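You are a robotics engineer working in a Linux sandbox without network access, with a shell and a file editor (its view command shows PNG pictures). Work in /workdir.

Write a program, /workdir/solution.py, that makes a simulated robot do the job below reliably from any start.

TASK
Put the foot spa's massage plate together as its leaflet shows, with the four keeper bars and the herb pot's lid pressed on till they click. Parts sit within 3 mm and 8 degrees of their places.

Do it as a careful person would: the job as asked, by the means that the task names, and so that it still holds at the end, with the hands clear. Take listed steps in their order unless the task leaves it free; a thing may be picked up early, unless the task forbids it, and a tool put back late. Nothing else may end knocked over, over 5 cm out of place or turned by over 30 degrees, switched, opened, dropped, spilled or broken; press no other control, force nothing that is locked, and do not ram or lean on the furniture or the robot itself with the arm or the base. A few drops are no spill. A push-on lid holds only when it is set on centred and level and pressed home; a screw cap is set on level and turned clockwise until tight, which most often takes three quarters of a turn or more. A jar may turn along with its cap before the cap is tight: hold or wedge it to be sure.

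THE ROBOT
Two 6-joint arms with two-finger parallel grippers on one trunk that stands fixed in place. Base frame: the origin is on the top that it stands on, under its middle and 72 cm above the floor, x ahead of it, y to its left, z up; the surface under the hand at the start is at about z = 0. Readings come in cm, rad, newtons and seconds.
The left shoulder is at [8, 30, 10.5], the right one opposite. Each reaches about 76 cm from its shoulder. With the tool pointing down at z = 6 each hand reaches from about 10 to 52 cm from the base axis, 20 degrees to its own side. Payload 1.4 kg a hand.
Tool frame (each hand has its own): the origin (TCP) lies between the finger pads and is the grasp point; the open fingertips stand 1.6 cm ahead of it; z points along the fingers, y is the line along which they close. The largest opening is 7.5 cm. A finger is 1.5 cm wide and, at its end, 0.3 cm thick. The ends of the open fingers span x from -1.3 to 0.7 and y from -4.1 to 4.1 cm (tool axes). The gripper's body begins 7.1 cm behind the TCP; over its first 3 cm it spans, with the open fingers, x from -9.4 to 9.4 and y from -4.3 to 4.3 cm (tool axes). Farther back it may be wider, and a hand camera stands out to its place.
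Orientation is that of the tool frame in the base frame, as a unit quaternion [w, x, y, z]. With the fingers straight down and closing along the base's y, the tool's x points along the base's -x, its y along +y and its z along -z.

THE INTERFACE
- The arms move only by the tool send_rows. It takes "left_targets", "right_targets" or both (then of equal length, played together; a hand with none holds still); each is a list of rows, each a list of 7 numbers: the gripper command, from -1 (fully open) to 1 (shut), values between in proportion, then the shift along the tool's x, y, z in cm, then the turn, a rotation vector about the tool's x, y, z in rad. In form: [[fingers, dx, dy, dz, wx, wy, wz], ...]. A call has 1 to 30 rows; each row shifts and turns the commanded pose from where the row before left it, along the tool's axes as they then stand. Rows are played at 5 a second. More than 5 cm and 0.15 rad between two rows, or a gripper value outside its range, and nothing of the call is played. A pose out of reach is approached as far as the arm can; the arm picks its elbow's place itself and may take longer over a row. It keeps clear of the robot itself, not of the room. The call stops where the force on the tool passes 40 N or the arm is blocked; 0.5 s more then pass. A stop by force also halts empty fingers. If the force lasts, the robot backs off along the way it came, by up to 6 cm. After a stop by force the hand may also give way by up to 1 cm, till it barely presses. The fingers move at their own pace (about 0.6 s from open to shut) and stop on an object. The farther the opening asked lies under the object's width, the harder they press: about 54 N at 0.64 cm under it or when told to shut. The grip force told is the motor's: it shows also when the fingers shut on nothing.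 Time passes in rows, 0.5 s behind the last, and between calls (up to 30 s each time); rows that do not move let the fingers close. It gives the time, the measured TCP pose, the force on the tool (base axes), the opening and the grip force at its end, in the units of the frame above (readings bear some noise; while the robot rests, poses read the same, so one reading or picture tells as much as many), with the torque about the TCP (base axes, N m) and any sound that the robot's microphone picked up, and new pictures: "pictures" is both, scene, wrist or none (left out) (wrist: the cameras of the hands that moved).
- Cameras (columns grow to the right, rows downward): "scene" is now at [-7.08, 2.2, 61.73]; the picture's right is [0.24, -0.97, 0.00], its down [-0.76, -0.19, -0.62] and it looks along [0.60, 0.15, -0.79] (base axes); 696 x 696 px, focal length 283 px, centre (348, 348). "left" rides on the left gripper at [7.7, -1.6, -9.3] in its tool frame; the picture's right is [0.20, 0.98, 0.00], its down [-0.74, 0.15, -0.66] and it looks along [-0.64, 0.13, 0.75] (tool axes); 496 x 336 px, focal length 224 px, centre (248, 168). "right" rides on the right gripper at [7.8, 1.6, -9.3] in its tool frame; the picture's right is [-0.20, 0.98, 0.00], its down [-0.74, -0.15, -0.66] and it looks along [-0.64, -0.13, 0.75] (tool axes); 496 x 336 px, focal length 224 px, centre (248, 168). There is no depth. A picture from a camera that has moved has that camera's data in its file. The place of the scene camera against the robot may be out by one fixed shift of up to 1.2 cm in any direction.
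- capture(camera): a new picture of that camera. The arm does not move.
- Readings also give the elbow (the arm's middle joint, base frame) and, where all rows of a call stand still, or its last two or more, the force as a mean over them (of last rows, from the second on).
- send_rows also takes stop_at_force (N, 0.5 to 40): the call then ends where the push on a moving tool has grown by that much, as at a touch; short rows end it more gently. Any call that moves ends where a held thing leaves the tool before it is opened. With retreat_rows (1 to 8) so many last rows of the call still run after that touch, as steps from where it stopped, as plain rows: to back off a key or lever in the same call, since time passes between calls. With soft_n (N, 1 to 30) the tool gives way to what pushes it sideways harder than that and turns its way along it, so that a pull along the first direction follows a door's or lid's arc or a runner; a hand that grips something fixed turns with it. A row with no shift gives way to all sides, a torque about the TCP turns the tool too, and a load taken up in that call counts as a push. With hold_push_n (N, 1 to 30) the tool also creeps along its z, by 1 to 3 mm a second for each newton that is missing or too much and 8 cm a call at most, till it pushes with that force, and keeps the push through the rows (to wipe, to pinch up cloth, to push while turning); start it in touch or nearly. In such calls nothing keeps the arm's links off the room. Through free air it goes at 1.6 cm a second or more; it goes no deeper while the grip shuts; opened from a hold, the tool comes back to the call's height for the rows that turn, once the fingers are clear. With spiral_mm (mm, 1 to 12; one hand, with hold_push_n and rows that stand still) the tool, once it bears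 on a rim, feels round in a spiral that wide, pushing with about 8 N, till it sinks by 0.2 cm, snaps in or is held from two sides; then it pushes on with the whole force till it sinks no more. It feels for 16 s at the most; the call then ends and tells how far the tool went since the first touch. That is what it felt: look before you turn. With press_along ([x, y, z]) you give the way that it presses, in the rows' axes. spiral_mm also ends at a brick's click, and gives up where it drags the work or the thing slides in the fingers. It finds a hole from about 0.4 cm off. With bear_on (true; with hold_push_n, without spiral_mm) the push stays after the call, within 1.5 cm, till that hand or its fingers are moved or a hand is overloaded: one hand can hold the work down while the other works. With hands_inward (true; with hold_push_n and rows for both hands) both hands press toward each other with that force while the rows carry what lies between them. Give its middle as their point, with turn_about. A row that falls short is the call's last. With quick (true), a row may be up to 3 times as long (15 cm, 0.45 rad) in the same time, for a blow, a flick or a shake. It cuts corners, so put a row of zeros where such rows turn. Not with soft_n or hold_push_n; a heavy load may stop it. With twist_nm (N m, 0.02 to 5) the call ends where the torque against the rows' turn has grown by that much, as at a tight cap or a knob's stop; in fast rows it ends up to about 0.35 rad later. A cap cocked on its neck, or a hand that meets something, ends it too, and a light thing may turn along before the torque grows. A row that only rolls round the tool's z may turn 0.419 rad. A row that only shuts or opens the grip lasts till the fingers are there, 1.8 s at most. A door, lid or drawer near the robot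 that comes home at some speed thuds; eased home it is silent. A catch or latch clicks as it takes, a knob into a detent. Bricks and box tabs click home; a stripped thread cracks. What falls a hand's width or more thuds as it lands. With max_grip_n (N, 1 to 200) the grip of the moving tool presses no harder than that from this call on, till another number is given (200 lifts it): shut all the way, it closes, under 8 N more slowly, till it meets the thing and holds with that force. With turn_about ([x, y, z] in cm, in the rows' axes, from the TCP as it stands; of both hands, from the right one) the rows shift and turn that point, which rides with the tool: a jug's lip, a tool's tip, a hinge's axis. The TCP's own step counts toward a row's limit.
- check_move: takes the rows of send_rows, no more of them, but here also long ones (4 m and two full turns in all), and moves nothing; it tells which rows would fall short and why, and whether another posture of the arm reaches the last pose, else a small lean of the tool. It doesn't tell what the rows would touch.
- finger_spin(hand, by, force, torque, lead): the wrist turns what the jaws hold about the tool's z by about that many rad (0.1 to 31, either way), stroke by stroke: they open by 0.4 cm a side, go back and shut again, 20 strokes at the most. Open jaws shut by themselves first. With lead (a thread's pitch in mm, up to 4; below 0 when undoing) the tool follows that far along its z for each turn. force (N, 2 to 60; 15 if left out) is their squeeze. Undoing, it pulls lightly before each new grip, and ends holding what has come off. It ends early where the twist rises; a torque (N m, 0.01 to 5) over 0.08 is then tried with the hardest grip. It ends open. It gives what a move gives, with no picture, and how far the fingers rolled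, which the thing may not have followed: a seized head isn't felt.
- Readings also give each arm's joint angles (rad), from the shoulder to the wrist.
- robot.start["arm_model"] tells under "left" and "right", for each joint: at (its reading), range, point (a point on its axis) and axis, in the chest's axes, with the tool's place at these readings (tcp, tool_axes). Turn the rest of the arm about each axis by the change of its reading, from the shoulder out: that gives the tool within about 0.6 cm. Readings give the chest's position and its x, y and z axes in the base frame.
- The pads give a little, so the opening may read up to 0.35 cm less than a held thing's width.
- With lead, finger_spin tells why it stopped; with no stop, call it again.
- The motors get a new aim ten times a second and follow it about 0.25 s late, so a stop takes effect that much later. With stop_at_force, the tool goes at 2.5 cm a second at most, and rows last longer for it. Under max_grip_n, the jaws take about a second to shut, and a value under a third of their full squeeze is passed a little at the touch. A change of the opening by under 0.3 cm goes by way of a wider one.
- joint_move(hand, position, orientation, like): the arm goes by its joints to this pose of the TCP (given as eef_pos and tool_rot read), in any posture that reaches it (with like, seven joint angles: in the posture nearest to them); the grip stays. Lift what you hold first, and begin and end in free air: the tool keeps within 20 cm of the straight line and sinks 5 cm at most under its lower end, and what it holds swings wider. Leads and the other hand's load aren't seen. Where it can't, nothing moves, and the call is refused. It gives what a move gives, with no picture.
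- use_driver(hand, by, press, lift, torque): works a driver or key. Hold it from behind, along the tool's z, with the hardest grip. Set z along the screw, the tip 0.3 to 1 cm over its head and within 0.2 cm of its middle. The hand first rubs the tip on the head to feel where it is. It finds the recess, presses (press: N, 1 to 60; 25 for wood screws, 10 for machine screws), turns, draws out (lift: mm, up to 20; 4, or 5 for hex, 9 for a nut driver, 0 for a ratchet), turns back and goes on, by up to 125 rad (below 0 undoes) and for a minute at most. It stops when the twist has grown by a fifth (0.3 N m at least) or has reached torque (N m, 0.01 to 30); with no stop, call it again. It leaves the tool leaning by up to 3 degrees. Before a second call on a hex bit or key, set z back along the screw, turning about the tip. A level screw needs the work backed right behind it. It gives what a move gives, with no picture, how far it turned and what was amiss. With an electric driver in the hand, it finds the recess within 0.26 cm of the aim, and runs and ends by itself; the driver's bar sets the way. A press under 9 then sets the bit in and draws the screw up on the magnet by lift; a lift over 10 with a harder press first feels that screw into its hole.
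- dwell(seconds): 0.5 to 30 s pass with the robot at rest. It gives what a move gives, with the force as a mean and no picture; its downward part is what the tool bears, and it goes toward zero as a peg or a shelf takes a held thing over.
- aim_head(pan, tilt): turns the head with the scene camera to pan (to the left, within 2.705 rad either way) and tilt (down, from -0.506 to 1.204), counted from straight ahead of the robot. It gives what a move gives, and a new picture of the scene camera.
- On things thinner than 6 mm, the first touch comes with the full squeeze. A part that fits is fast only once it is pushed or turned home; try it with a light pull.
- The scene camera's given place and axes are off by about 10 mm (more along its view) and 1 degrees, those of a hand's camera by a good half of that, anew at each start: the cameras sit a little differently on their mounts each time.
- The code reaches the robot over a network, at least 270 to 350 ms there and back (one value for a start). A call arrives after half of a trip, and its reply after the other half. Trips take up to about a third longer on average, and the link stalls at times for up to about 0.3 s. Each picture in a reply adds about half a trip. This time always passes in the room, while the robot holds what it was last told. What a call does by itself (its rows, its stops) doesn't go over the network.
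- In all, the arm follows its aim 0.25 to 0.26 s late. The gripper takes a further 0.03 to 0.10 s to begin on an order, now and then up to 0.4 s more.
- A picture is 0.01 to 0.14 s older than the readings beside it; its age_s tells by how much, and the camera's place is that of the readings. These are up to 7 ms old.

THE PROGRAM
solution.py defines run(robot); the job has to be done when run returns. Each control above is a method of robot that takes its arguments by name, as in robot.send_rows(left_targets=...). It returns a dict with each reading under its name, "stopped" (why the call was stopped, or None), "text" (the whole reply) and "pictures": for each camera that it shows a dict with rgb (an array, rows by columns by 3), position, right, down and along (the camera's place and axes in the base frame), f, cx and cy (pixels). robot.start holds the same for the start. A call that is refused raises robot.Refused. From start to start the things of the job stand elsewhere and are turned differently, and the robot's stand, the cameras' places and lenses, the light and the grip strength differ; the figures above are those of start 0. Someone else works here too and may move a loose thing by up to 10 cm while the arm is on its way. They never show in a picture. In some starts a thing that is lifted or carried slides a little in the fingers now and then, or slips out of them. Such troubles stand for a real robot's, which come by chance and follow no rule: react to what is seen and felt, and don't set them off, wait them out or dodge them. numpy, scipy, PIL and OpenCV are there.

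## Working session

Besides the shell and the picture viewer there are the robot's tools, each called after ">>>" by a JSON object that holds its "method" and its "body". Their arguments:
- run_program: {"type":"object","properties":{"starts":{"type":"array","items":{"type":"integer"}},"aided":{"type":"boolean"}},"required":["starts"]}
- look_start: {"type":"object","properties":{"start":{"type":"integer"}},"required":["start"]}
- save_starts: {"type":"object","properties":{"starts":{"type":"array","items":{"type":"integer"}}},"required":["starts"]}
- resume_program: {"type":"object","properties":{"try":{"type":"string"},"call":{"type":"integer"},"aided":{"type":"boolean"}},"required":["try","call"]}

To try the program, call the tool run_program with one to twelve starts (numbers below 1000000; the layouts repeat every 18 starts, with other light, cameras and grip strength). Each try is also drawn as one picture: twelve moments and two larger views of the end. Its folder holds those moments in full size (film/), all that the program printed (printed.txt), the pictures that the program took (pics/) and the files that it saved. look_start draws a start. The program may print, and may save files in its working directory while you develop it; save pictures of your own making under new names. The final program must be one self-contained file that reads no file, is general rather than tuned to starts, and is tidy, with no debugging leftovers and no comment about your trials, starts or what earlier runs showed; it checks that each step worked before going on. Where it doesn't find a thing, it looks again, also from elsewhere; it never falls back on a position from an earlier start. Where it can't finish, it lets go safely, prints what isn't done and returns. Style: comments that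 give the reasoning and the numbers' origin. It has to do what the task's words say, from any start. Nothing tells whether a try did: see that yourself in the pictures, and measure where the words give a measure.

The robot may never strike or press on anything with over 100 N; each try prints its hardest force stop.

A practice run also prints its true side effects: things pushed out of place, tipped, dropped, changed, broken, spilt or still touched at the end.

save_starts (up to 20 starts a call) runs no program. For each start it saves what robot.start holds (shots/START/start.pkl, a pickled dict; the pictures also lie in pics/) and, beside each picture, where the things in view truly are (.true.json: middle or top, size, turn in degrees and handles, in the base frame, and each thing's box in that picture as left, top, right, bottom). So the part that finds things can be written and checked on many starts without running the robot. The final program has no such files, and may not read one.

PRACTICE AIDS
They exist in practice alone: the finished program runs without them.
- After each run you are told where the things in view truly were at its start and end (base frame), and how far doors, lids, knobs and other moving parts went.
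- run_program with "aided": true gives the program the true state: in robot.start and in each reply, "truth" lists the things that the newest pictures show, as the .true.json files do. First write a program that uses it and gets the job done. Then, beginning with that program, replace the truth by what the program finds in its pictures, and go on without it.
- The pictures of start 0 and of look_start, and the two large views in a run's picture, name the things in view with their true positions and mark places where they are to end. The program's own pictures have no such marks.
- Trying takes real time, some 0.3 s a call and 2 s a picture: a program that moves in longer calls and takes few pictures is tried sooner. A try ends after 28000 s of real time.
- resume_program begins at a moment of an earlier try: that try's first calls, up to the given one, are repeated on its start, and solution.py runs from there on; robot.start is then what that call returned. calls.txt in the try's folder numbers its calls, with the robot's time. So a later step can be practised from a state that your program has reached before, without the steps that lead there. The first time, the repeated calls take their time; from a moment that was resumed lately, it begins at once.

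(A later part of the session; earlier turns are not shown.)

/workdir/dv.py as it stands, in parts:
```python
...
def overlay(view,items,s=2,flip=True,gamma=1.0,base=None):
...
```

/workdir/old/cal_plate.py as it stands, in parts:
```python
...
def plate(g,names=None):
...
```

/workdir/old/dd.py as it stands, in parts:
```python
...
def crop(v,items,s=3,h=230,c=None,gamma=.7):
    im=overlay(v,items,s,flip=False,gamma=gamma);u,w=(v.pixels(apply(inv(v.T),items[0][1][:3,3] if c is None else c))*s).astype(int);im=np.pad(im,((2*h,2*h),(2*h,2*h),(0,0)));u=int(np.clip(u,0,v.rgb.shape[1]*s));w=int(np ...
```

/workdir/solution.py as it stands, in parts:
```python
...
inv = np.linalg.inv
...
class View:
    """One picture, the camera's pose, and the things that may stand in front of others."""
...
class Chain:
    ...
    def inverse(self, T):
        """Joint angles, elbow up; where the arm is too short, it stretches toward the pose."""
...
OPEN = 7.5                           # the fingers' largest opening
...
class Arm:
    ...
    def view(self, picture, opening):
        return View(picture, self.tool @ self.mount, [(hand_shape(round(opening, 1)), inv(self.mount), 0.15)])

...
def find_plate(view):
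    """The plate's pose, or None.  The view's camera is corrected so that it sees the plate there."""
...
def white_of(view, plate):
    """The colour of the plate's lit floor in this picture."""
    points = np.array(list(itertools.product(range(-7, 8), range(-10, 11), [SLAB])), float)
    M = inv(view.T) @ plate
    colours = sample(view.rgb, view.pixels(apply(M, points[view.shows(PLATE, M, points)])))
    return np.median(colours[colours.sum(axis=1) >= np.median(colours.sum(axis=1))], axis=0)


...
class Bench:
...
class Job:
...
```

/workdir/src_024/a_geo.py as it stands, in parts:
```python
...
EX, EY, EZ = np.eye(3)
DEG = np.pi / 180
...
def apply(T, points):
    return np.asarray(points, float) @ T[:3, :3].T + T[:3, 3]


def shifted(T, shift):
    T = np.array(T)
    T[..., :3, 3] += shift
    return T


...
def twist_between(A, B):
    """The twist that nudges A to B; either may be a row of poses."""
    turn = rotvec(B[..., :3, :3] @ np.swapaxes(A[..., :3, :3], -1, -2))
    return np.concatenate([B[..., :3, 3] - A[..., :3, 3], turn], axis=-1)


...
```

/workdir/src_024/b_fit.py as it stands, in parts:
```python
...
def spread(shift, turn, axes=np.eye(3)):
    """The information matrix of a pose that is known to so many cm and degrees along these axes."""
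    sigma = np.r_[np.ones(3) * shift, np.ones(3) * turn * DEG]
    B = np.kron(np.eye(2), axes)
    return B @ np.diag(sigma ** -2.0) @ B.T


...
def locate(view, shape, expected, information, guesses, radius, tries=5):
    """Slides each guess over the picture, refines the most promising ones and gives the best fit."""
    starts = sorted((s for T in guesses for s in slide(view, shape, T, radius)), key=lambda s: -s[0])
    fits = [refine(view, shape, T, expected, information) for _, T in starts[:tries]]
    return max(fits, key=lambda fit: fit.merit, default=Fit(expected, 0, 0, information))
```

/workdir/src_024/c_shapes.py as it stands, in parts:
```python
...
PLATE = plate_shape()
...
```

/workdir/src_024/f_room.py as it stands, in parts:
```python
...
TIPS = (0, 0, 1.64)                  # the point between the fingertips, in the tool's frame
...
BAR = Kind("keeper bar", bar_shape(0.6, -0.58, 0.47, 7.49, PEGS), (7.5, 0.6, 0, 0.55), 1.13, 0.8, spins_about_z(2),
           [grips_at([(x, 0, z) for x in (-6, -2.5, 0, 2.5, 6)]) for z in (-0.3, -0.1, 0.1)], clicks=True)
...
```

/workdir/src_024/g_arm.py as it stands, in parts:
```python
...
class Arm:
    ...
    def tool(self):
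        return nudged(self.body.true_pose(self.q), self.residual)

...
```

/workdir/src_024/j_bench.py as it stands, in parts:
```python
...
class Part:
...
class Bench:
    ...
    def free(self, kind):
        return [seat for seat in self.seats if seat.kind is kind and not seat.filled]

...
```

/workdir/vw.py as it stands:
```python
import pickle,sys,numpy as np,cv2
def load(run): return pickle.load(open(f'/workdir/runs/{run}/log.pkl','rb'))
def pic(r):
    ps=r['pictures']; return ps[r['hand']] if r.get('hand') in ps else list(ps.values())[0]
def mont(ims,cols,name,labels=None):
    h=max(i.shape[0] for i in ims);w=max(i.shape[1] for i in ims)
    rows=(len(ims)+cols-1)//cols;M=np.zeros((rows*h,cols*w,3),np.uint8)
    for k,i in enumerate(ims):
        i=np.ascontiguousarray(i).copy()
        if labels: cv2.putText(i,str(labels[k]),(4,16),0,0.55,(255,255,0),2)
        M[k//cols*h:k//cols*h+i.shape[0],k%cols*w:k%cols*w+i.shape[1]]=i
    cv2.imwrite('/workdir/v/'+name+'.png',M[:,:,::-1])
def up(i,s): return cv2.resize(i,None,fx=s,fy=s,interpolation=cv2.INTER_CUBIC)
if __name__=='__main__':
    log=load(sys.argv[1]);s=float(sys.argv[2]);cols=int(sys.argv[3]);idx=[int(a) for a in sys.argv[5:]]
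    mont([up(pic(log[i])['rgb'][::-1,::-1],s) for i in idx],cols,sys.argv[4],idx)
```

```bash
cd /workdir; cat > mo.py <<'E'
"""montage of a run's pictures: mo.py run out from to [scale]"""
import sys,glob
from PIL import Image, ImageDraw
run,out,a,b=sys.argv[1],sys.argv[2],int(sys.argv[3]),int(sys.argv[4]);s=float(sys.argv[5]) if len(sys.argv)>5 else .75
fs=sorted((f for f in glob.glob(f'/workdir/runs/{run}/pics/*.png') if a<=int(f.split('/')[-1].split('_')[0])<=b))
w,h=int(496*s),int(336*s);c=1500//w
im=Image.new('RGB',(w*c,h*((len(fs)+c-1)//c)))
for k,f in enumerate(fs):
    p=Image.open(f).convert('RGB')
    if 'scene' in f: p=p.crop((130,210,580,515))
    p=p.resize((w,h),Image.LANCZOS);ImageDraw.Draw(p).text((5,5),f.split('/')[-1][:-4],fill=(255,255,0));im.paste(p,(k%c*w,k//c*h))
im.save(f'/workdir/v/{out}.png');print(len(fs))
E
python3 mo.py 026_start222 m1 508 725; ls -la runs/*/log.pk | awk '{print $5,$9}' | tr '\n' ' '; ls runs/025_start212/pics | grep png | sed 's/.png//;s/_right/r/;s/_left/l/;s/_scene/S/' | tr '\n' ' '
```

```text
28
37876136 runs/010_start1/log.pk 4931152 runs/011_start0/log.pk 4931449 runs/011_start1/log.pk 4931166 runs/011_start10/log.pk 4931360 runs/011_start13/log.pk 4931175 runs/011_start14/log.pk 4931370 runs/011_start16/log.pk 4931036 runs/011_start2/log.pk 4931442 runs/011_start3/log.pk 4931368 runs/011_start4/log.pk 4931444 runs/011_start6/log.pk 4931247 runs/011_start7/log.pk 4931435 runs/011_start8/log.pk 37529012 runs/012_start5/log.pk 34394935 runs/013_start1/log.pk 36634872 runs/013_start15/log.pk 37107723 runs/013_start3/log.pk 37572645 runs/013_start6/log.pk 35572149 runs/014_start11/log.pk 40788424 runs/014_start14/log.pk 36579404 runs/015_start26/log.pk 39041012 runs/015_start31/log.pk 33398218 runs/015_start35/log.pk 31729935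 runs/017_start38/log.pk 35496132 runs/018_start44/log.pk 34424907 runs/018_start46/log.pk 34993371 runs/021_start50/log.pk 36036904 runs/021_start51/log.pk 33912388 runs/021_start53/log.pk 38293039 runs/021_start54/log.pk 36076940 runs/022_start55/log.pk 38609934 runs/022_start56/log.pk 39625018 runs/022_start58/log.pk 38564143 runs/022_start59/log.pk 38047827 runs/022_start60/log.pk 8316617 runs/023_start56/log.pk 8317275 runs/023_start70/log.pk 000l 000r 000S 002S 003S 009r 012r 015r 019r 031r 035r 044r 051l 054l 057l 060l 063l 075l 080l 092l 095l 105l 110l 119l 124r 135r 138r 149r 154l 163l 166l 178l 183r 192r 198r 205r 209r 218r 222r 233l 241l 246l 257l 261S 264r 272r 277r 289l 293S 295S 298l 302S 304S 307S 311l 315r 319r 324r 328l 331l 335l 340r 343r 347l 352S 356r 375l 383l 393l 401l 404l 412l 417l 429l 433l 446l 454l 457l 461l 469l 477l 480l 489l 497l 506l 509l 521l 529l 533l 543l 546l 554l 558l 567l 570l 580l 584l 
```

View /workdir/v/m1.png

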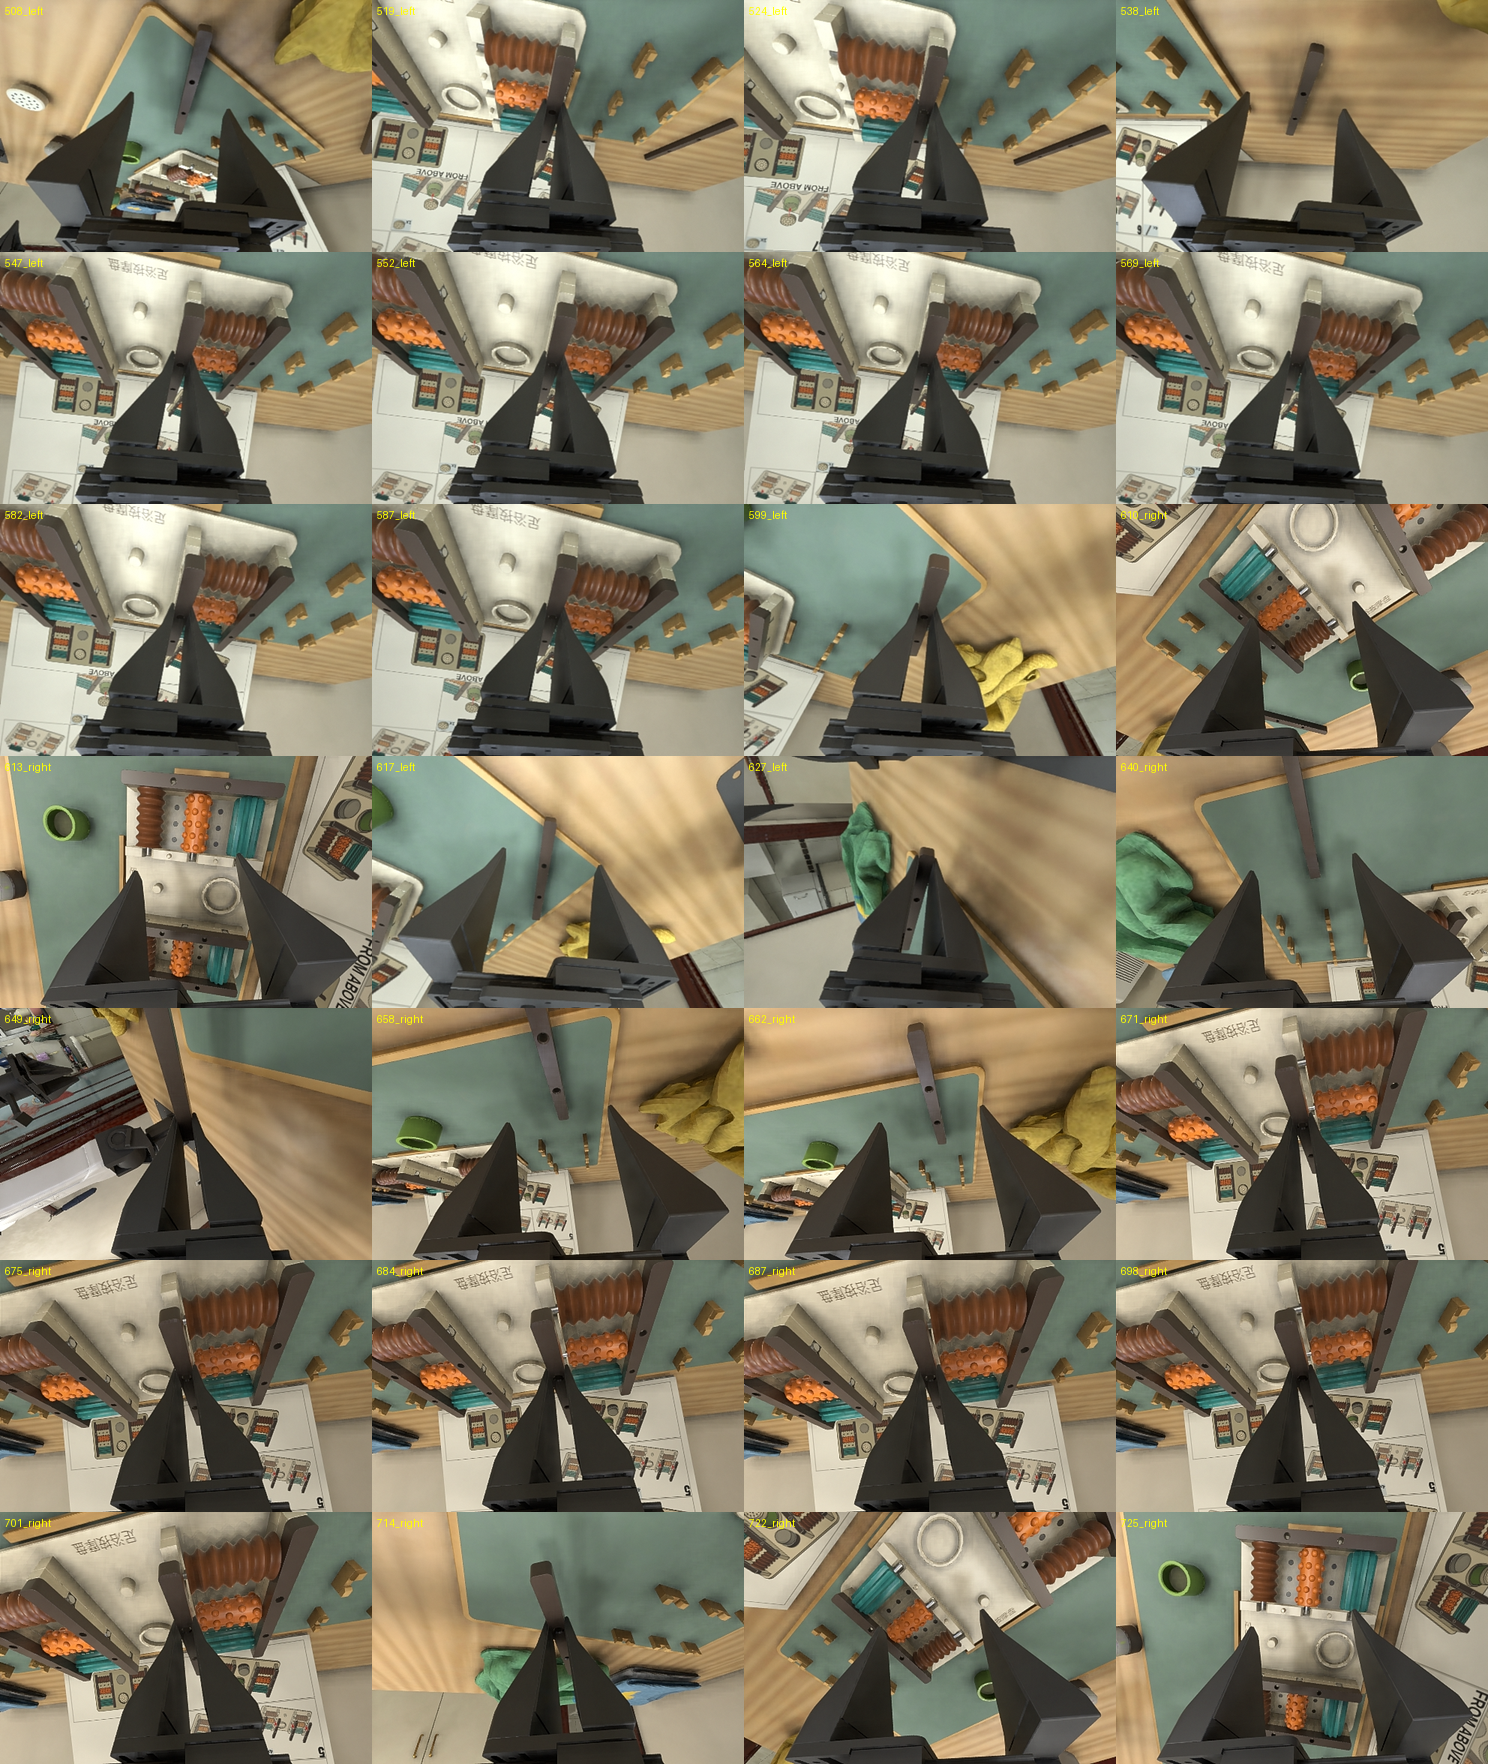

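```bash
cd /workdir; python3 mo.py 025_start212 m2 257 510 0.6
```

```text
44
```

View /workdir/v/m2.png

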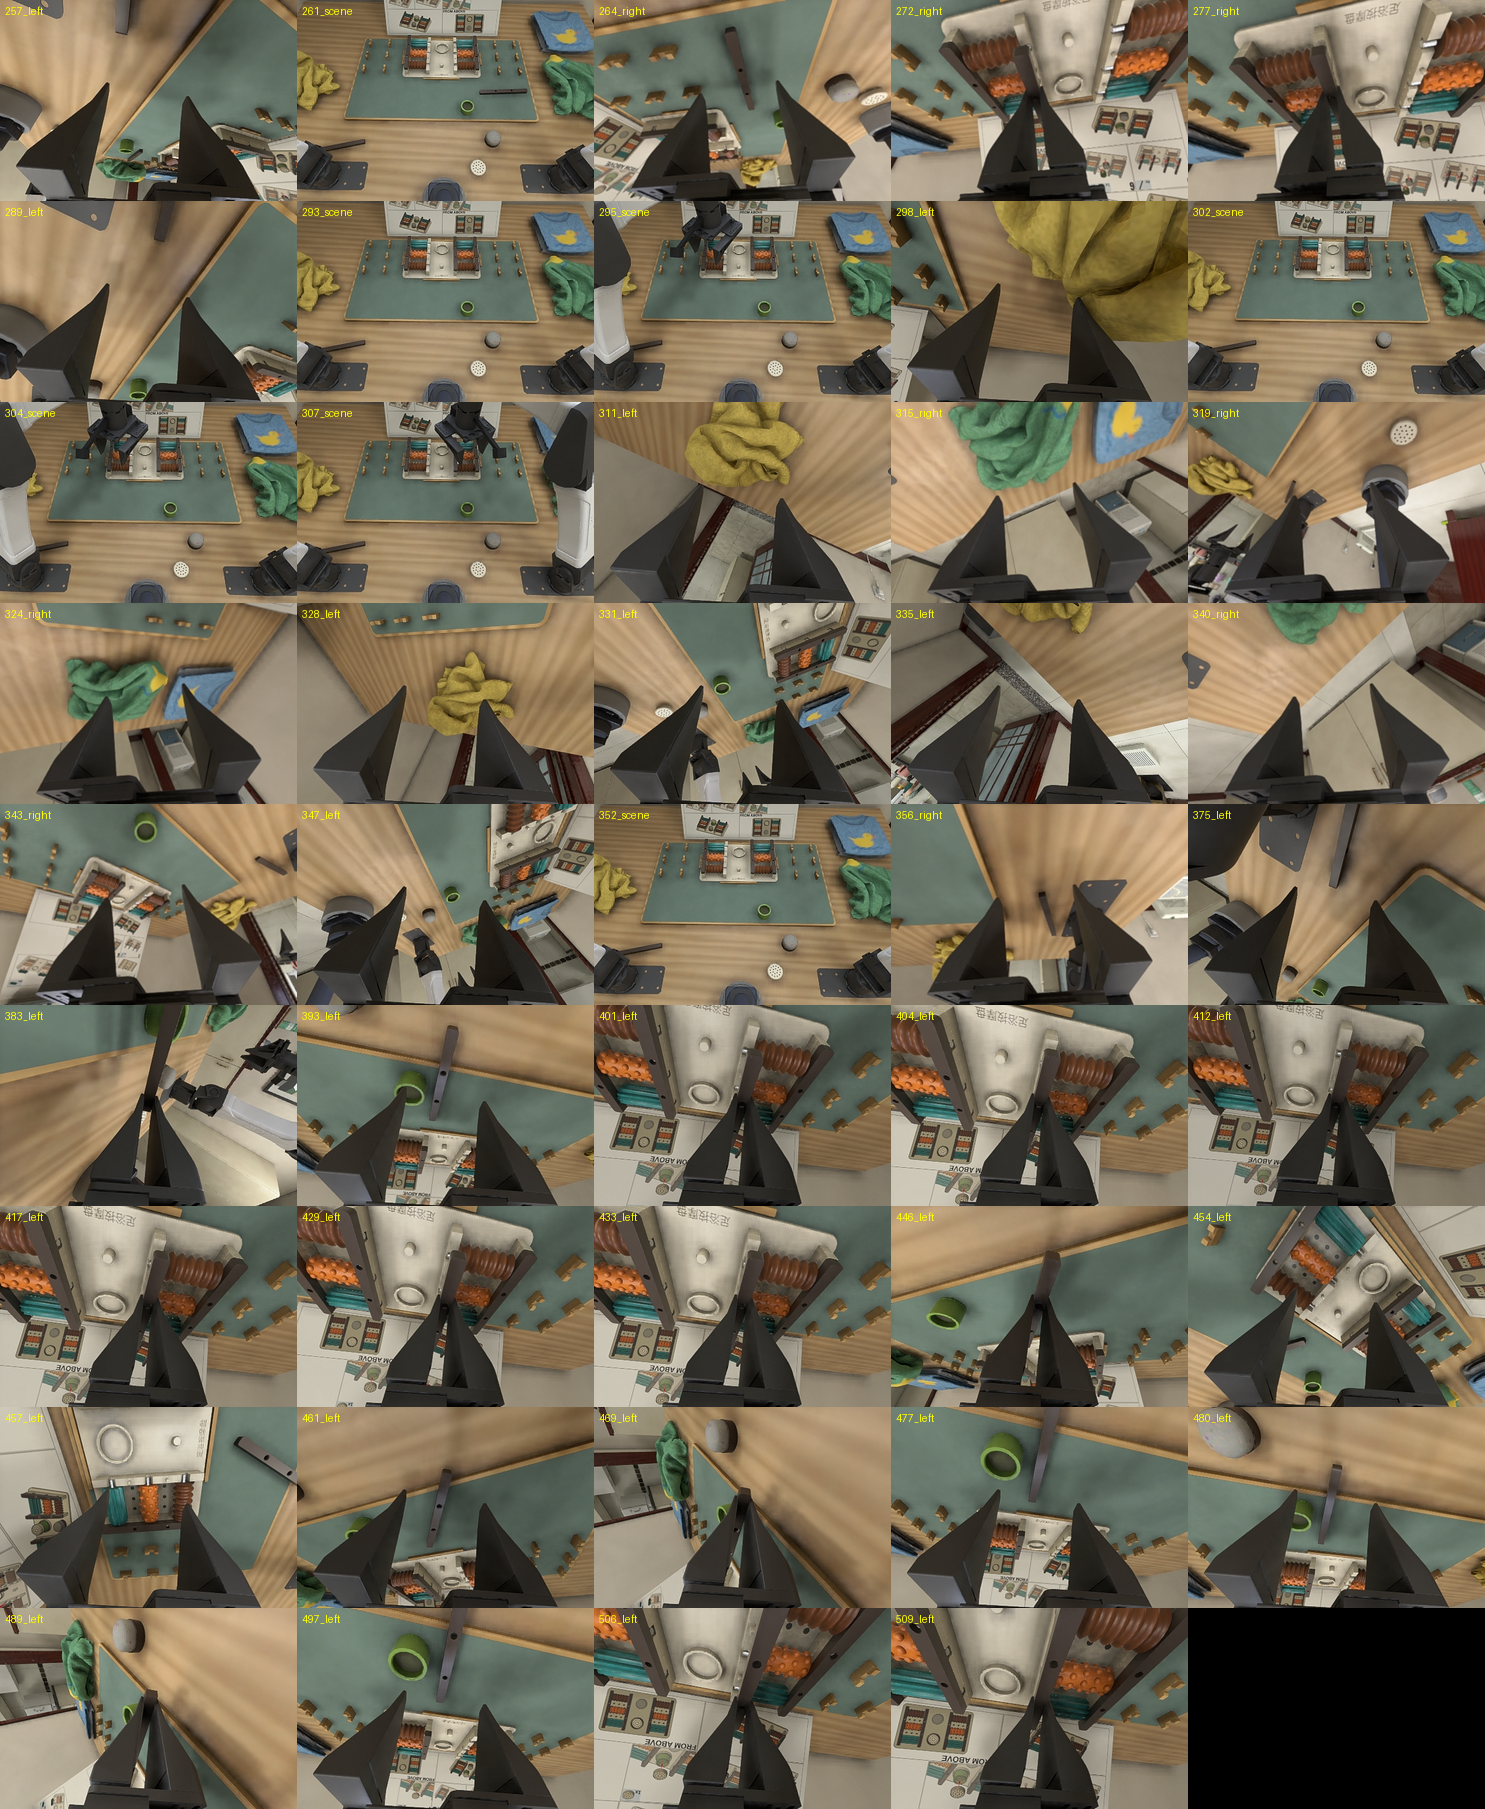

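```bash
cd /workdir; cat dv.py; cat lg.py; cat runs/026_start222/pics/552_left.json; echo; sed -n '815,1148p' solution.py
```

```text
import os; os.environ["OMP_NUM_THREADS"]="1"; os.environ["OPENBLAS_NUM_THREADS"]="1"
import sys; sys.path.insert(0,'/workdir')
from sol import *
from vw import *
np.set_printoptions(suppress=True,linewidth=200,precision=3)
def overlay(view,items,s=2,flip=True,gamma=1.0,base=None):
    im=up((255*(view.rgb.clip(0,255)/255)**gamma).astype(np.uint8),s) if base is None else base
    for shape,T in items:
        M=inv(view.T)@T
        pts,found,n,w=matches(view,shape,M,2+(2 if shape.rough else 0))
        if not len(pts): continue
        e,_=misfit(view,M,pts,found,n)
        for p,ee,ww in zip(view.pixels(apply(M,pts)),e,w):
            col=(0,255,0) if abs(ee)<0.5 and ww>0.3 else (0,120,255) if abs(ee)<1 and ww>0.3 else (255,0,0)
            cv2.circle(im,tuple((((p+.5)*s-.5)*16).astype(int)),int(12*max(1,s/3)),col,-1,cv2.LINE_AA,4)
    return im[::-1,::-1] if flip else im
import pickle
def load_log(run):
    f=open(f'/workdir/runs/{run}/log.pk','rb');out=[]
    while True:
        try: out.append(pickle.load(f))
        except EOFError: return out
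{"position": [31.33, -6.2, 14.08], "right": [-0.2324, 0.9618, -0.1446], "down": [0.4711, 0.2415, 0.8485], "along": [0.8509, 0.1291, -0.5092], "f": 223.8, "cx": 248.0, "cy": 168.0, "age_s": 0.031}
# --------------------------------------------------------------------------------------


class Kind:
    """A kind of part.

    size: its block.  width: what the fingers read on it.  entry: how far above its seat it can
    first meet the plate.  spins: the turns that leave it the same.  grips: lists of tool poses in
    its frame, the deepest and so the safest first.
    """

    def __init__(self, name, shape, size, width, entry, spins, grips, rest=np.eye(3), clicks=False):
        self.name, self.shape, self.size, self.width, self.entry = name, shape, size, width, entry
        self.spins, self.grips, self.rest, self.clicks = np.array(spins), np.concatenate(grips), rest, clicks
        self.shallowness = np.repeat(np.arange(len(grips)), len(grips[0]))
        a, b, r, h = size
        self.round, self.lies = r > 0, rest[2, 2] < 0.5
        self.height = r if self.lies else h      # of its middle over the ground
        rim = ([(r * np.cos(t), r * np.sin(t)) for t in np.arange(16) * np.pi / 8] if self.round
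               else [(x, y) for x in np.linspace(-a, a, 31) for y in (-b, b)])
        self.balls = np.array([(x, y, z, 0) for x, y in rim for z in np.linspace(-h, h, 5 if self.lies else 2)])

    def like(self, T, other):
        """The pose T, turned within the kind's symmetry to lie nearest to the other pose."""
        if not self.round:
            return max(T @ self.spins, key=lambda S: S[:3, 0] @ other[:3, 0])
        axis = T[:3, 2] * (np.sign(T[:3, 2] @ other[:3, 2]) if self.lies else 1)
        return pose(T[:3, 3], turn_between(other[:3, 2], axis) @ other[:3, :3])


def grips_at(points, pinch=TIPS, R=DOWN):
    """Tool poses that put its point `pinch` on each point, pitched about the closing line."""
    return [pose(p, R @ rot(EY * pitch * DEG)) @ pose(-np.array(pinch))
            for p in points for pitch in np.arange(-49, 50, 7)]


def spins_about_z(count):
    return list(turns(2, np.arange(count) * 2 * np.pi / count))


def roller(colour, *outline):
    """It is gripped at its middle, or near an end where something stands beside the middle."""
    spins = [flip @ spin for flip in turns(0, np.array([0, np.pi])) for spin in spins_about_z(60)]
    grips = [grips_at([(0, 0, along)], (-0.4, 0, z), rot(EY * np.pi / 2))
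             for along, z in ((0, 0.65), (0, 1.05), (-2, 0.85), (2, 0.85))]
    return Kind(colour + " roller", roller_shape(*outline), (0, 0, 1.5, 2.85), 2.95, 2.2, spins, grips,
                rest=rot(EX * np.pi / 2))


BROWN = roller("brown", 1.44, 1.5, 1.5, 0.04, (-1.4, 0, 2.5))
ORANGE = roller("orange", 1.38, 1.15, 1.16, 0.1, (-1.1, 0, 2.5))
TEAL = roller("teal", 1.455, 1.285, 1.305, 0.12, (2.5, -1.4, 0))
BAR = Kind("keeper bar", bar_shape(0.6, -0.58, 0.47, 7.49, PEGS), (7.5, 0.6, 0, 0.55), 1.13, 0.8, spins_about_z(2),
           [grips_at([(x, 0, z) for x in (-6, -2.5, 0, 2.5, 6)]) for z in (-0.3, -0.1, 0.1)], clicks=True)
POT = Kind("herb pot", pot_shape(), (0, 0, 1.9, 1.4), 3.7, 0.7, spins_about_z(24),
           [grips_at([(0, 0, z)]) for z in (-0.3, 0)])
PUMICE = Kind("pumice disc", pumice_shape(), (0, 0, 2.1, 1.7), 4.0, 1.2, spins_about_z(36),
              [grips_at([(0, 0, z)]) for z in (-1.2, -0.9, 0.1)])
LID = Kind("herb pot lid", lid_shape(), (0, 0, 2.0, 0.8), 3.86, 0.55, spins_about_z(24),
           [grips_at([(0, 0, z)]) for z in (-0.5, -0.25)], clicks=True)

# The leaflet's steps 2 to 7, in order: each kind, and where its parts' middles go in the plate's frame.
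STEPS = {BROWN: [(SLOTS[0], y, SLOT + 0.3) for y in LANES],
         ORANGE: [(SLOTS[1], y, SLOT + 0.3) for y in LANES],
         TEAL: [(SLOTS[2], y, SLOT + 0.3) for y in LANES],
         BAR: [(0, y, WALL + 0.55) for y in WALLS],
         POT: [(*RING, SLAB + 1.4)],
         PUMICE: [(*POST, SLAB + 1.7)],
         LID: [(*RING, SLAB + 2.8 + 0.3)]}


# --------------------------------------------------------------------------------------
# An arm's moves.  "Aims" are commanded poses; all other poses are true ones.
# --------------------------------------------------------------------------------------

OPEN = 7.5                           # the fingers' largest opening
GRIP_N = 30                          # enough to press a part home by friction, which takes under 15 N


class Trouble(Exception):
    """A step did not work out; the caller may try again."""


def way_out(T):
    """Halfway between back and up, in the plane in which the fingers slide past what lies between them."""
    y = T[..., :3, 1]
    return unit(unit(EZ - y[..., 2:] * y) - T[..., :3, 2])


class Arm:
    def __init__(self, robot, side):
        self.robot, self.side = robot, side
        self.body = Body(robot.start, side)
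        self.snaps = self.pops = 0       # how often a part was heard to click on, and to come off
        self.read(robot.start)
        self.aim, self.opening = self.reading, OPEN
        self.trail = np.zeros(6)         # by how much the aim leads the reading in a slow descent
        self.residual = np.zeros(6)      # by how much the last sighting corrects the body model here
        self.load, self.hold = None, None    # the part in the fingers, and its pose in the tool's frame
        self.failures = []               # tool poses at which something went wrong
        self.mount = self.find_mount(View(robot.start["pictures"][side]))
        self.white = None                # the plate's colour in this camera
        self.park = self.leaning((16, 54 * np.sign(self.body.base[1, 3]), 14), 5 * DEG, 0)

    def read(self, reply):
        w, x, y, z = reply[self.side + "_tool_rot"]
        self.reading = pose(reply[self.side + "_eef_pos"], Rotation.from_quat([x, y, z, w]).as_matrix())
        self.q = self.body.inverse(self.reading)
        self.width = reply[self.side + "_gripper_width"]
        heard = str(reply.get("heard"))
        self.snaps += heard.count("snap")
        self.pops += heard.count("pop")

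    def find_mount(self, view):
        """The camera's true pose on the hand, from where it sees the open fingers."""
        view.T = inv(self.reading) @ view.told
        guesses = [pose(view.T[:3, 2] * depth) for depth in np.arange(-1.6, 1.7, 0.4)]
        return inv(locate(view, hand_shape(OPEN), np.eye(4), spread(0.9, 0.6), guesses, 50, 9).T) @ view.T

    @property
    def tool(self):
        return nudged(self.body.true_pose(self.q), self.residual)

    def leaning(self, place, pitch, roll):
        """The tool pointing down, pitched outward from the arm's foot and rolled about its axis."""
        x, y = np.array(place[:2]) - self.body.base[:2, 3]
        return pose(place, rot(EZ * np.arctan2(y, x)) @ rot(-EY * pitch) @ rot(EZ * roll) @ DOWN)

    def rows(self, aims):
        steps = inv([self.aim] + aims[:-1]) @ aims
        fingers = np.full(len(steps), 1 - 2 * self.opening / OPEN)
        return {self.side + "_targets": np.c_[fingers, steps[:, :3, 3], rotvec(steps[:, :3, :3])].tolist()}

    def play(self, aims, **options):
        """Sends the aims, and gives the last reply."""
        for first in range(0, len(aims), 30):
            some = aims[first:first + 30]
            reply = self.robot.send_rows(**self.rows(some), **options)
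            self.read(reply)
            self.aim = some[-1]
            short = "out of reach" in reply["text"]
            if short or reply["stopped"]:
                self.aim, self.trail = self.reading, np.zeros(6)     # the robot does the same
            if self.load and self.width < self.load.kind.width - 0.5:
                raise Trouble(f"the {self.load.kind.name} slipped out of the fingers")
            if reply["stopped"]:
                raise Trouble(reply["stopped"])
            if short and norm(twist_between(self.reading, some[-1]) / np.repeat([2, 0.2], 3)) > 1:
                raise Trouble(f"the {self.side} hand fell short")
        return reply

    def view(self, picture, opening):
        return View(picture, self.tool @ self.mount, [(hand_shape(round(opening, 1)), inv(self.mount), 0.15)])

    def look(self):
        """A picture from the hand at rest."""
        picture = self.play([self.aim], pictures="wrist")["pictures"][self.side]
        return self.view(picture, self.width)

    def set_fingers(self, opening):
        self.opening = min(opening, OPEN)
        self.play([self.aim] * 4, max_grip_n=GRIP_N)

    def aim_for(self, T):
        return nudged(self.body.forward(self.body.angles_for(nudged(T, -self.residual))), self.trail)

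    def line(self, *legs):
        """Aims along straight lines; each leg is a pose and the cm that a row takes toward it."""
        aims = [self.aim]
        for T, pace in legs:
            start = aims[-1]
            twist = twist_between(start, self.aim_for(T))
            count = int(max(norm(twist[:3]) / pace, norm(twist[3:]) / (0.1 * min(pace, 1))) + 0.999) or 1
            aims += [nudged(start, twist * (k + 1) / count) for k in range(count)]
        return aims[1:]

    def glide(self, *legs):
        aims = self.line(*legs)
        self.play(aims + aims[-1:])

    def is_at(self, T, within):
        """Height counts little: the joints stick and slip by up to 3 mm that way, which does no harm."""
        miss = twist_between(self.tool, T)
        return norm(miss[:2]) < within and abs(miss[2]) < 0.3 and norm(miss[3:]) < 20 * DEG * within

    def settle(self, T, within):
        """Brings the tool to T despite the joints' friction.

        The arm trails its aim by about the same amount whenever it has come slowly straight down.
        So it comes down to T, and hops up and comes down again with that amount added.
        """
        most = np.repeat([0.9, 0.06], 3)         # more than this is a touch, not friction
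        for _ in range(4):
            top = shifted(T, 0.6 * EZ)
            self.glide((top, 0.7), (top, 1), (T, 0.21))
            self.trail = np.clip(twist_between(self.reading, self.aim), -most, most)
            if self.is_at(T, within):
                break

    def sink(self, T):
        """Where the joints have stuck short of T, aims lower, by what adds 10 N at the most."""
        for level in (0.35, 0.7):
            if self.tool[2, 3] - T[2, 3] > 0.2:
                self.glide((shifted(T, -level * EZ), 0.2))

    def balls(self):
        balls = hand_balls(max(self.width, self.opening))
        if self.load:
            own = self.load.kind.balls
            balls = np.vstack([balls, np.c_[apply(self.hold, own[:, :3]), own[:, 3]]])
        return balls

    def leeway(self, q, blocks):
        """For each row of joint angles, how far the wrist is from the blocks, and the guard from stopping the hand."""
        poses, joints = self.body.forward(q), self.body.joints(q)
        points = GUARD[:, :3] @ poses[:, :3, :3].transpose(0, 2, 1) + (poses[:, :3, 3] - joints[:, 0])[:, None]
        link = (joints[:, 1] - joints[:, 0])[:, None]
        along = np.clip((points * link).sum(axis=2) / (link * link).sum(axis=2), 0, 1)[..., None]
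        own = (norm(points - along * link, axis=2) - GUARD[:, 3]).min(axis=1) - UPPER_ARM
        return np.min([own, clearance(poses, GUARD, GUARDED), clearance(self.body.wrist(q), WRIST, blocks)], axis=0)

    def sweep(self, stops):
        """Joint angles along straight lines in joint space, in steps that one row may take."""
        path = [stops[0]]
        for a, b in zip(stops, stops[1:]):
            poses = self.body.forward(np.linspace(a, b, 9))
            steps = twist_between(poses[:-1], poses[1:])
            count = int(8 * max(norm(steps[:, :3], axis=1).max() / 3, norm(steps[:, 3:], axis=1).max() / 0.135)) + 1
            path += list(np.linspace(a, b, count + 1)[1:])
            if norm(b - a) > 0.02:
                path.append(b)           # the arm follows late, and would cut the corner

    def route(self, T, blocks, clutter):
        """Aims to T: up, across and down, as low as keeps 1.5 cm from everything.

        Near the robot itself, the hand first draws away toward the middle of its workspace.
        """
        body, balls = self.body, self.balls()
        first, last = body.inverse(self.aim), body.angles_for(T)
        ends = np.array([body.true_pose(first), T])
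        wanted = min(1.5, clearance(ends, balls, blocks).min() - 0.1)
        leeway_wanted = min(1, self.leeway(np.array([first, last]), blocks).min() - 0.1)
        near = norm(twist_between(*ends) / np.repeat([6, 0.7], 3)) < 1
        routes = []
        for detour, height in itertools.product((False, True), (0, 8, 10, 12, 14, 17)):
            raised = shifted(ends, np.outer(np.maximum(height - ends[:, 2, 3], 0), EZ))
            high = list(np.clip(body.angles_for(raised), body.limits[:, 0] + 0.04, body.limits[:, 1] - 0.04))
            if detour:
                middle = self.leaning((30, 0.6 * body.base[1, 3], max(height, 14)), 10 * DEG, 0)
                high.insert(1, np.r_[body.inverse(middle)[:5], (first[5] + last[5]) / 2])
            path = self.sweep([first, *high, last])
            gap = min(clearance(body.true_pose(path), balls, blocks).min() - wanted,
                      self.leeway(path, blocks).min() - leeway_wanted,
                      0 if near else clearance(body.true_pose(self.sweep(high)), balls, clutter).min())
            routes.append((gap, path[1:]))
            if gap >= 0:
                break
        return list(body.forward(max(routes, key=lambda route: route[0])[1]))

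    def travel(self, T, blocks, clutter):
        aims = self.route(T, blocks, clutter)
        self.trail, self.residual = self.trail * np.r_[EZ, 0, 0, 0], np.zeros(6)
        self.play(aims)

    def is_allowed(self, standoff, T, blocks, clutter):
        """Asks the robot whether the hand may come to T, with 5 mm to spare all round, and lift from there."""
        aims = self.route(standoff, blocks, clutter)
        aims = aims[::-1][::len(aims) // 23 + 1][::-1]
        aims += [self.aim_for(shifted(T, 0.5 * way)) for way in (0 * EX, EX, EY, -EX, -EY, 9 * EZ)]
        return "fall short" not in self.robot.check_move(**self.rows(aims))["text"]


# --------------------------------------------------------------------------------------
# Choosing grips.
# --------------------------------------------------------------------------------------

STANDOFF = 4.5                       # the hand looks from this far before it reaches for a part
TAKE_GAP, LEAVE_GAP = 1.2, 0.6       # how much wider than a part the fingers come, and go
ROLL = 57 * DEG                      # a bar tipped past 45 degrees falls on its next face
ROLL_GAP = 1.2                       # so much wider, the fingers let it turn over between them
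# The tool poses in which the fingertips touch the origin from above.
FINGERTIP = np.array([spin @ grip for spin in spins_about_z(24) for grip in grips_at([(0, 0, 0)])])


def awkwardness(arm, poses, openings, ground, blocks, near=None):
    """A cost for coming down to each tool pose, where the fingers take these openings; inf if it can't be done.

    Each term is about 1 where its matter begins to be a nuisance.
    """
    body, flat = arm.body, poses.reshape(-1, 4, 4)
    cost = np.full(len(flat), np.inf)
    out = way_out(flat)
    q, raised, lifted = (body.angles_for(shifted(flat, way * STANDOFF)) for way in (0, out, EZ))
    slack = np.min([body.slack(angles) for angles in (q, raised, lifted)], axis=0)
    tilt = np.arccos(np.clip(-flat[:, 2, 2], -1, 1))
    can = np.flatnonzero((slack > 0) & (tilt < 62 * DEG))
    balls = np.unique(np.vstack([hand_balls(opening) for opening in openings]), axis=0)
    if len(can):
        over = clearance(flat[can], balls, ground)
        can, over = can[over > 0], over[over > 0]
    if len(can):
        T = flat[can]
        gap = np.min([clearance(T, balls, blocks), clearance(shifted(T, out[can] * 1.5), balls, blocks),
                      clearance(shifted(T, out[can] * STANDOFF), hand_balls(OPEN), ground + blocks)], axis=0)
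        leeway = np.min([arm.leeway(angles[can], blocks) for angles in (q, raised, lifted)], axis=0)
        # The camera judges places best when it looks down steeply.
        slant = np.arccos(unit(T[:, :3, :3] @ arm.mount[:3, 3])[:, 2])
        total = ((tilt[can] / (25 * DEG)) ** 2 + (0.25 / (slack[can] + 0.05)) ** 2
                 + 0.3 / (np.maximum(gap, 0) + 0.05) + 60 * np.maximum(-gap, 0)
                 + np.maximum(2 - over / 0.15, 0) ** 2 + np.maximum(2.5 - leeway, 0) ** 2
                 + (np.maximum(slant - 42 * DEG, 0) / (12 * DEG)) ** 2)
        for failure in arm.failures:     # another try is made in another way
            total += 6 * np.exp(-((twist_between(T, failure) / np.repeat([4, 0.4], 3)) ** 2).sum(axis=1))
        if near is not None:             # no change of mind for a small gain
            total += np.minimum(norm(twist_between(T, near)[:, 3:], axis=1) / 0.3, 2)
        # As a last resort, a finger may brush past something.
        cost[can] = np.where((gap > -0.25) & (leeway > -0.5), total, np.inf)
    return cost.reshape(poses.shape[:-2])


def best_grips(arm, kind, T, grips, gap, ground, blocks, near=None):
    """For each grip on a part at T: the least cost over the part's spins, and that tool pose."""
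    poses = T @ kind.spins @ grips[:, None]
    cost = awkwardness(arm, poses, [kind.width, kind.width + gap], ground, blocks, near)
    return cost.min(axis=1), poses[np.arange(len(cost)), cost.argmin(axis=1)]


# --------------------------------------------------------------------------------------
# Survey: finding the board and the loose parts by colour, in pictures redrawn from above.
# --------------------------------------------------------------------------------------

CELL = 0.25                          # about one pixel of the scene camera
TABLE = np.stack(np.meshgrid(np.arange(0, 78, CELL), np.arange(-62, 62, CELL), [0], indexing="ij"), axis=-1)[:, :, 0]
```

```bash
cd /workdir; cat > ru.py <<'E'
"""replay of an unlogged run from its pictures"""
from dv import *; import json,glob,pickle
from PIL import Image
def pic(run,name):
    d=json.load(open(f'/workdir/runs/{run}/pics/{name}.json'));d['rgb']=np.array(Image.open(f'/workdir/runs/{run}/pics/{name}.png').convert('RGB'));return d
def names(run): return sorted(f.split('/')[-1][:-4] for f in glob.glob(f'/workdir/runs/{run}/pics/*.png'))
class Replay:
    def __init__(s,run):
        s.run=run;st=pickle.load(open(f'/workdir/shots/{run.split("start")[1]}/start.pkl','rb'))
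        s.J=Job(type('R',(),{'start':st,'Refused':KeyError}));v=View(pic(run,'002_scene'));P=find_plate(v);s.J.bench=s.b=Bench(P);s.J.scene=v.T;s.J.white=white_of(v,P)
        s.told={a.side:inv(a.reading)@View(st['pictures'][a.side]).told for a in s.J.arms}
    def look(s,name,width=OPEN):
        p=pic(s.run,name);a=s.J.arms['right' in name];a.reading=View(p).told@inv(s.told[a.side]);a.q=a.body.inverse(a.reading);a.width=width;a.aim=a.reading;a.residual=np.zeros(6)
        a.look=lambda:a.view(p,width);return a,s.b.look(a)
    def calibrate(s):
        for side in('left','right'):
            for n in [n for n in names(s.run) if side in n][1:5]: s.look(n)
E
ls shots | tr '\n' ' '; cat vw.py; sed -n '/^def bar_shape/,/^def /p' solution.py; grep -n "PEGS\|^WALL\|^SLOT\|^SLAB" solution.py | head
```

```text
0 1 10 11 12 13 14 15 16 17 2 3 4 5 6 7 8 9 import pickle,sys,numpy as np,cv2
def load(run): return pickle.load(open(f'/workdir/runs/{run}/log.pkl','rb'))
def pic(r):
    ps=r['pictures']; return ps[r['hand']] if r.get('hand') in ps else list(ps.values())[0]
def mont(ims,cols,name,labels=None):
    h=max(i.shape[0] for i in ims);w=max(i.shape[1] for i in ims)
    rows=(len(ims)+cols-1)//cols;M=np.zeros((rows*h,cols*w,3),np.uint8)
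    for k,i in enumerate(ims):
        i=np.ascontiguousarray(i).copy()
        if labels: cv2.putText(i,str(labels[k]),(4,16),0,0.55,(255,255,0),2)
        M[k//cols*h:k//cols*h+i.shape[0],k%cols*w:k%cols*w+i.shape[1]]=i
    cv2.imwrite('/workdir/v/'+name+'.png',M[:,:,::-1])
def up(i,s): return cv2.resize(i,None,fx=s,fy=s,interpolation=cv2.INTER_CUBIC)
if __name__=='__main__':
    log=load(sys.argv[1]);s=float(sys.argv[2]);cols=int(sys.argv[3]);idx=[int(a) for a in sys.argv[5:]]
    mont([up(pic(log[i])['rgb'][::-1,::-1],s) for i in idx],cols,sys.argv[4],idx)
def bar_shape(side, bottom, top, end, rims):
    """A bar is glossy: its sides mirror what is near, and its top may outshine the ground."""
    s = Shape()
    for k in (-1, 1):
        s.line((-7.1, side * k, top), (7.1, side * k, top), count=28)
        s.fold((-7, side * k, bottom), (7, side * k, bottom), -EZ, k * EY, 0, 14)
        for z, face in ((bottom, -EZ), (top, EZ)):
            s.fold((end * k, -0.28, z), (end * k, 0.28, z), face, k * EX, 1, 9)
    s.solid([(a * x, b * y, z) for a, b in itertools.product((-1, 1), (-1, 1))
             for x, y in ((end, 0.3), (7.2, side)) for z in (bottom, top)])
    for x in rims:
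        s.spots = np.vstack([s.spots, (x, 0, top + 0.03, 0.28)])
        s.circle((x, 0, top), 0.28, count=18)
    return s


BAR_ON_SIDE = bar_shape(0.54, -0.55, 0.65, 7.36, ())        # its corners are rounded the other way


def pot_shape():
409:SLAB, WALL, SLOT, PEG = 0.6, 3.0, 2.02, 3.8   # heights of floor, walls, slot floors and peg tips
410:WALLS, LANES, SLOTS, PEGS = (-11.5, -4.5, 4.5, 11.5), (-8, 8), (-5, 0, 5), (-2.5, 2.5)
435:        for x in PEGS:
459:    s.spots = np.array([(x, y + d, SLAB, 0.25) for x in PEGS for y in LANES for d in (-1.8, 0, 1.8)])
749:    + [drum_block((x, y), 0.25, PEG) for x in PEGS for y in WALLS]
867:BAR = Kind("keeper bar", bar_shape(0.6, -0.58, 0.47, 7.49, PEGS), (7.5, 0.6, 0, 0.55), 1.13, 0.8, spins_about_z(2),
```

>>> {"method": "save_starts", "body": {"starts": [205,206,207,208,209,210,211,212,213,214,215,216,217,218,219,220,221,222]}}

```text
shots/205: start.pkl, pics/000_scene.true.json, pics/000_right.true.json, pics/000_left.true.json
shots/206: start.pkl, pics/000_scene.true.json, pics/000_right.true.json, pics/000_left.true.json
shots/207: start.pkl, pics/000_scene.true.json, pics/000_right.true.json, pics/000_left.true.json
shots/208: start.pkl, pics/000_scene.true.json, pics/000_right.true.json, pics/000_left.true.json
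shots/209: start.pkl, pics/000_scene.true.json, pics/000_right.true.json, pics/000_left.true.json
shots/210: start.pkl, pics/000_scene.true.json, pics/000_right.true.json, pics/000_left.true.json
shots/211: start.pkl, pics/000_scene.true.json, pics/000_right.true.json, pics/000_left.true.json
shots/212: start.pkl, pics/000_scene.true.json, pics/000_right.true.json, pics/000_left.true.json
shots/213: start.pkl, pics/000_scene.true.json, pics/000_right.true.json, pics/000_left.true.json
shots/214: start.pkl, pics/000_scene.true.json, pics/000_right.true.json, pics/000_left.true.json
shots/215: start.pkl, pics/000_scene.true.json, pics/000_right.true.json, pics/000_left.true.json
shots/216: start.pkl, pics/000_scene.true.json, pics/000_right.true.json, pics/000_left.true.json
shots/217: start.pkl, pics/000_scene.true.json, pics/000_right.true.json, pics/000_left.true.json
shots/218: start.pkl, pics/000_scene.true.json, pics/000_right.true.json, pics/000_left.true.json
shots/219: start.pkl, pics/000_scene.true.json, pics/000_right.true.json, pics/000_left.true.json
shots/220: start.pkl, pics/000_scene.true.json, pics/000_right.true.json, pics/000_left.true.json
shots/221: start.pkl, pics/000_scene.true.json, pics/000_right.true.json, pics/000_left.true.json
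shots/222: start.pkl, pics/000_scene.true.json, pics/000_right.true.json, pics/000_left.true.json
```

```bash
cd /workdir; cat > u1.py <<'E'
from ru import *
R=Replay('026_start222');R.calibrate();b=R.b
for s in b.seats:
    if s.kind.lies or s.kind is BAR and abs(s.T[1,3]-b.plate[1,3]-4.5)>1: s.filled=True
seat=b.free(BAR)[0];ims=[];lab=[]
for n,h in (('547_left',3),('552_left',1.3),('564_left',3),('569_left',1.3),('587_left',1.3),('809_right',1.3)):
    a=R.J.arms['right' in n];a.load=None
    a,v=R.look(n,1.13);T=shifted(seat.T,h*EZ);a.load=Part(BAR,T);a.hold=inv(a.tool)@T
    a,v=R.look(n,1.13)
    f=locate(v,BAR.shape,T,spread(.4,3),[shifted(T,d) for d in (0*EX,.4*EX,-.4*EX,.3*EZ,-.3*EZ)],8,3)
    e=twist_between(T,f.T);H=inv(a.tool)@f.T
    print(n,v.fixed,round(f.share,2),f.count,e[:3],e[3:]/DEG,'tips in bar',apply(inv(H),np.array(TIPS)),'tilt',np.arccos(-a.tool[2,2])/DEG, 'sd',np.sqrt(np.diag(inv(f.information)))[:3])
    ims.append(overlay(v,[(BAR.shape,f.T),(PLATE,b.plate)],3,False,.7)[:750,400:1100]);lab.append(n)
mont(ims,3,'u1',lab)
E
python3 u1.py
```

```text
547_left True 0.56 71 [0.186 0.582 0.237] [0.532 1.096 1.034] tips in bar [-4.291 -0.838 -1.114] tilt 19.440204891580674 sd [0.22  0.034 0.128]
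552_left True 0.86 69 [-0.575 -0.001  0.333] [ 0.273 -0.293  0.013] tips in bar [-2.368  0.006 -0.335] tilt 21.329681658286674 sd [0.084 0.022 0.046]
564_left True 0.68 61 [-0.155 -0.049 -0.985] [ 0.564  3.164 -0.528] tips in bar [-3.341 -0.034 -0.191] tilt 20.32912858272591 sd [0.16  0.029 0.096]
569_left True 0.9 69 [-0.781 -0.201 -0.024] [-0.293 -0.137 -0.2  ] tips in bar [-2.404 -0.008 -0.309] tilt 20.618302009424458 sd [0.089 0.021 0.053]
587_left True 0.88 68 [-0.731 -0.166 -0.378] [0.071 0.153 0.105] tips in bar [-2.331 -0.018 -0.37 ] tilt 20.6971467943994 sd [0.086 0.023 0.05 ]
809_right True 0.89 75 [-0.067  0.062 -0.265] [0.112 0.14  0.182] tips in bar [ 2.494 -0.025 -0.263] tilt 21.077768369821104 sd [0.063 0.016 0.051]
```

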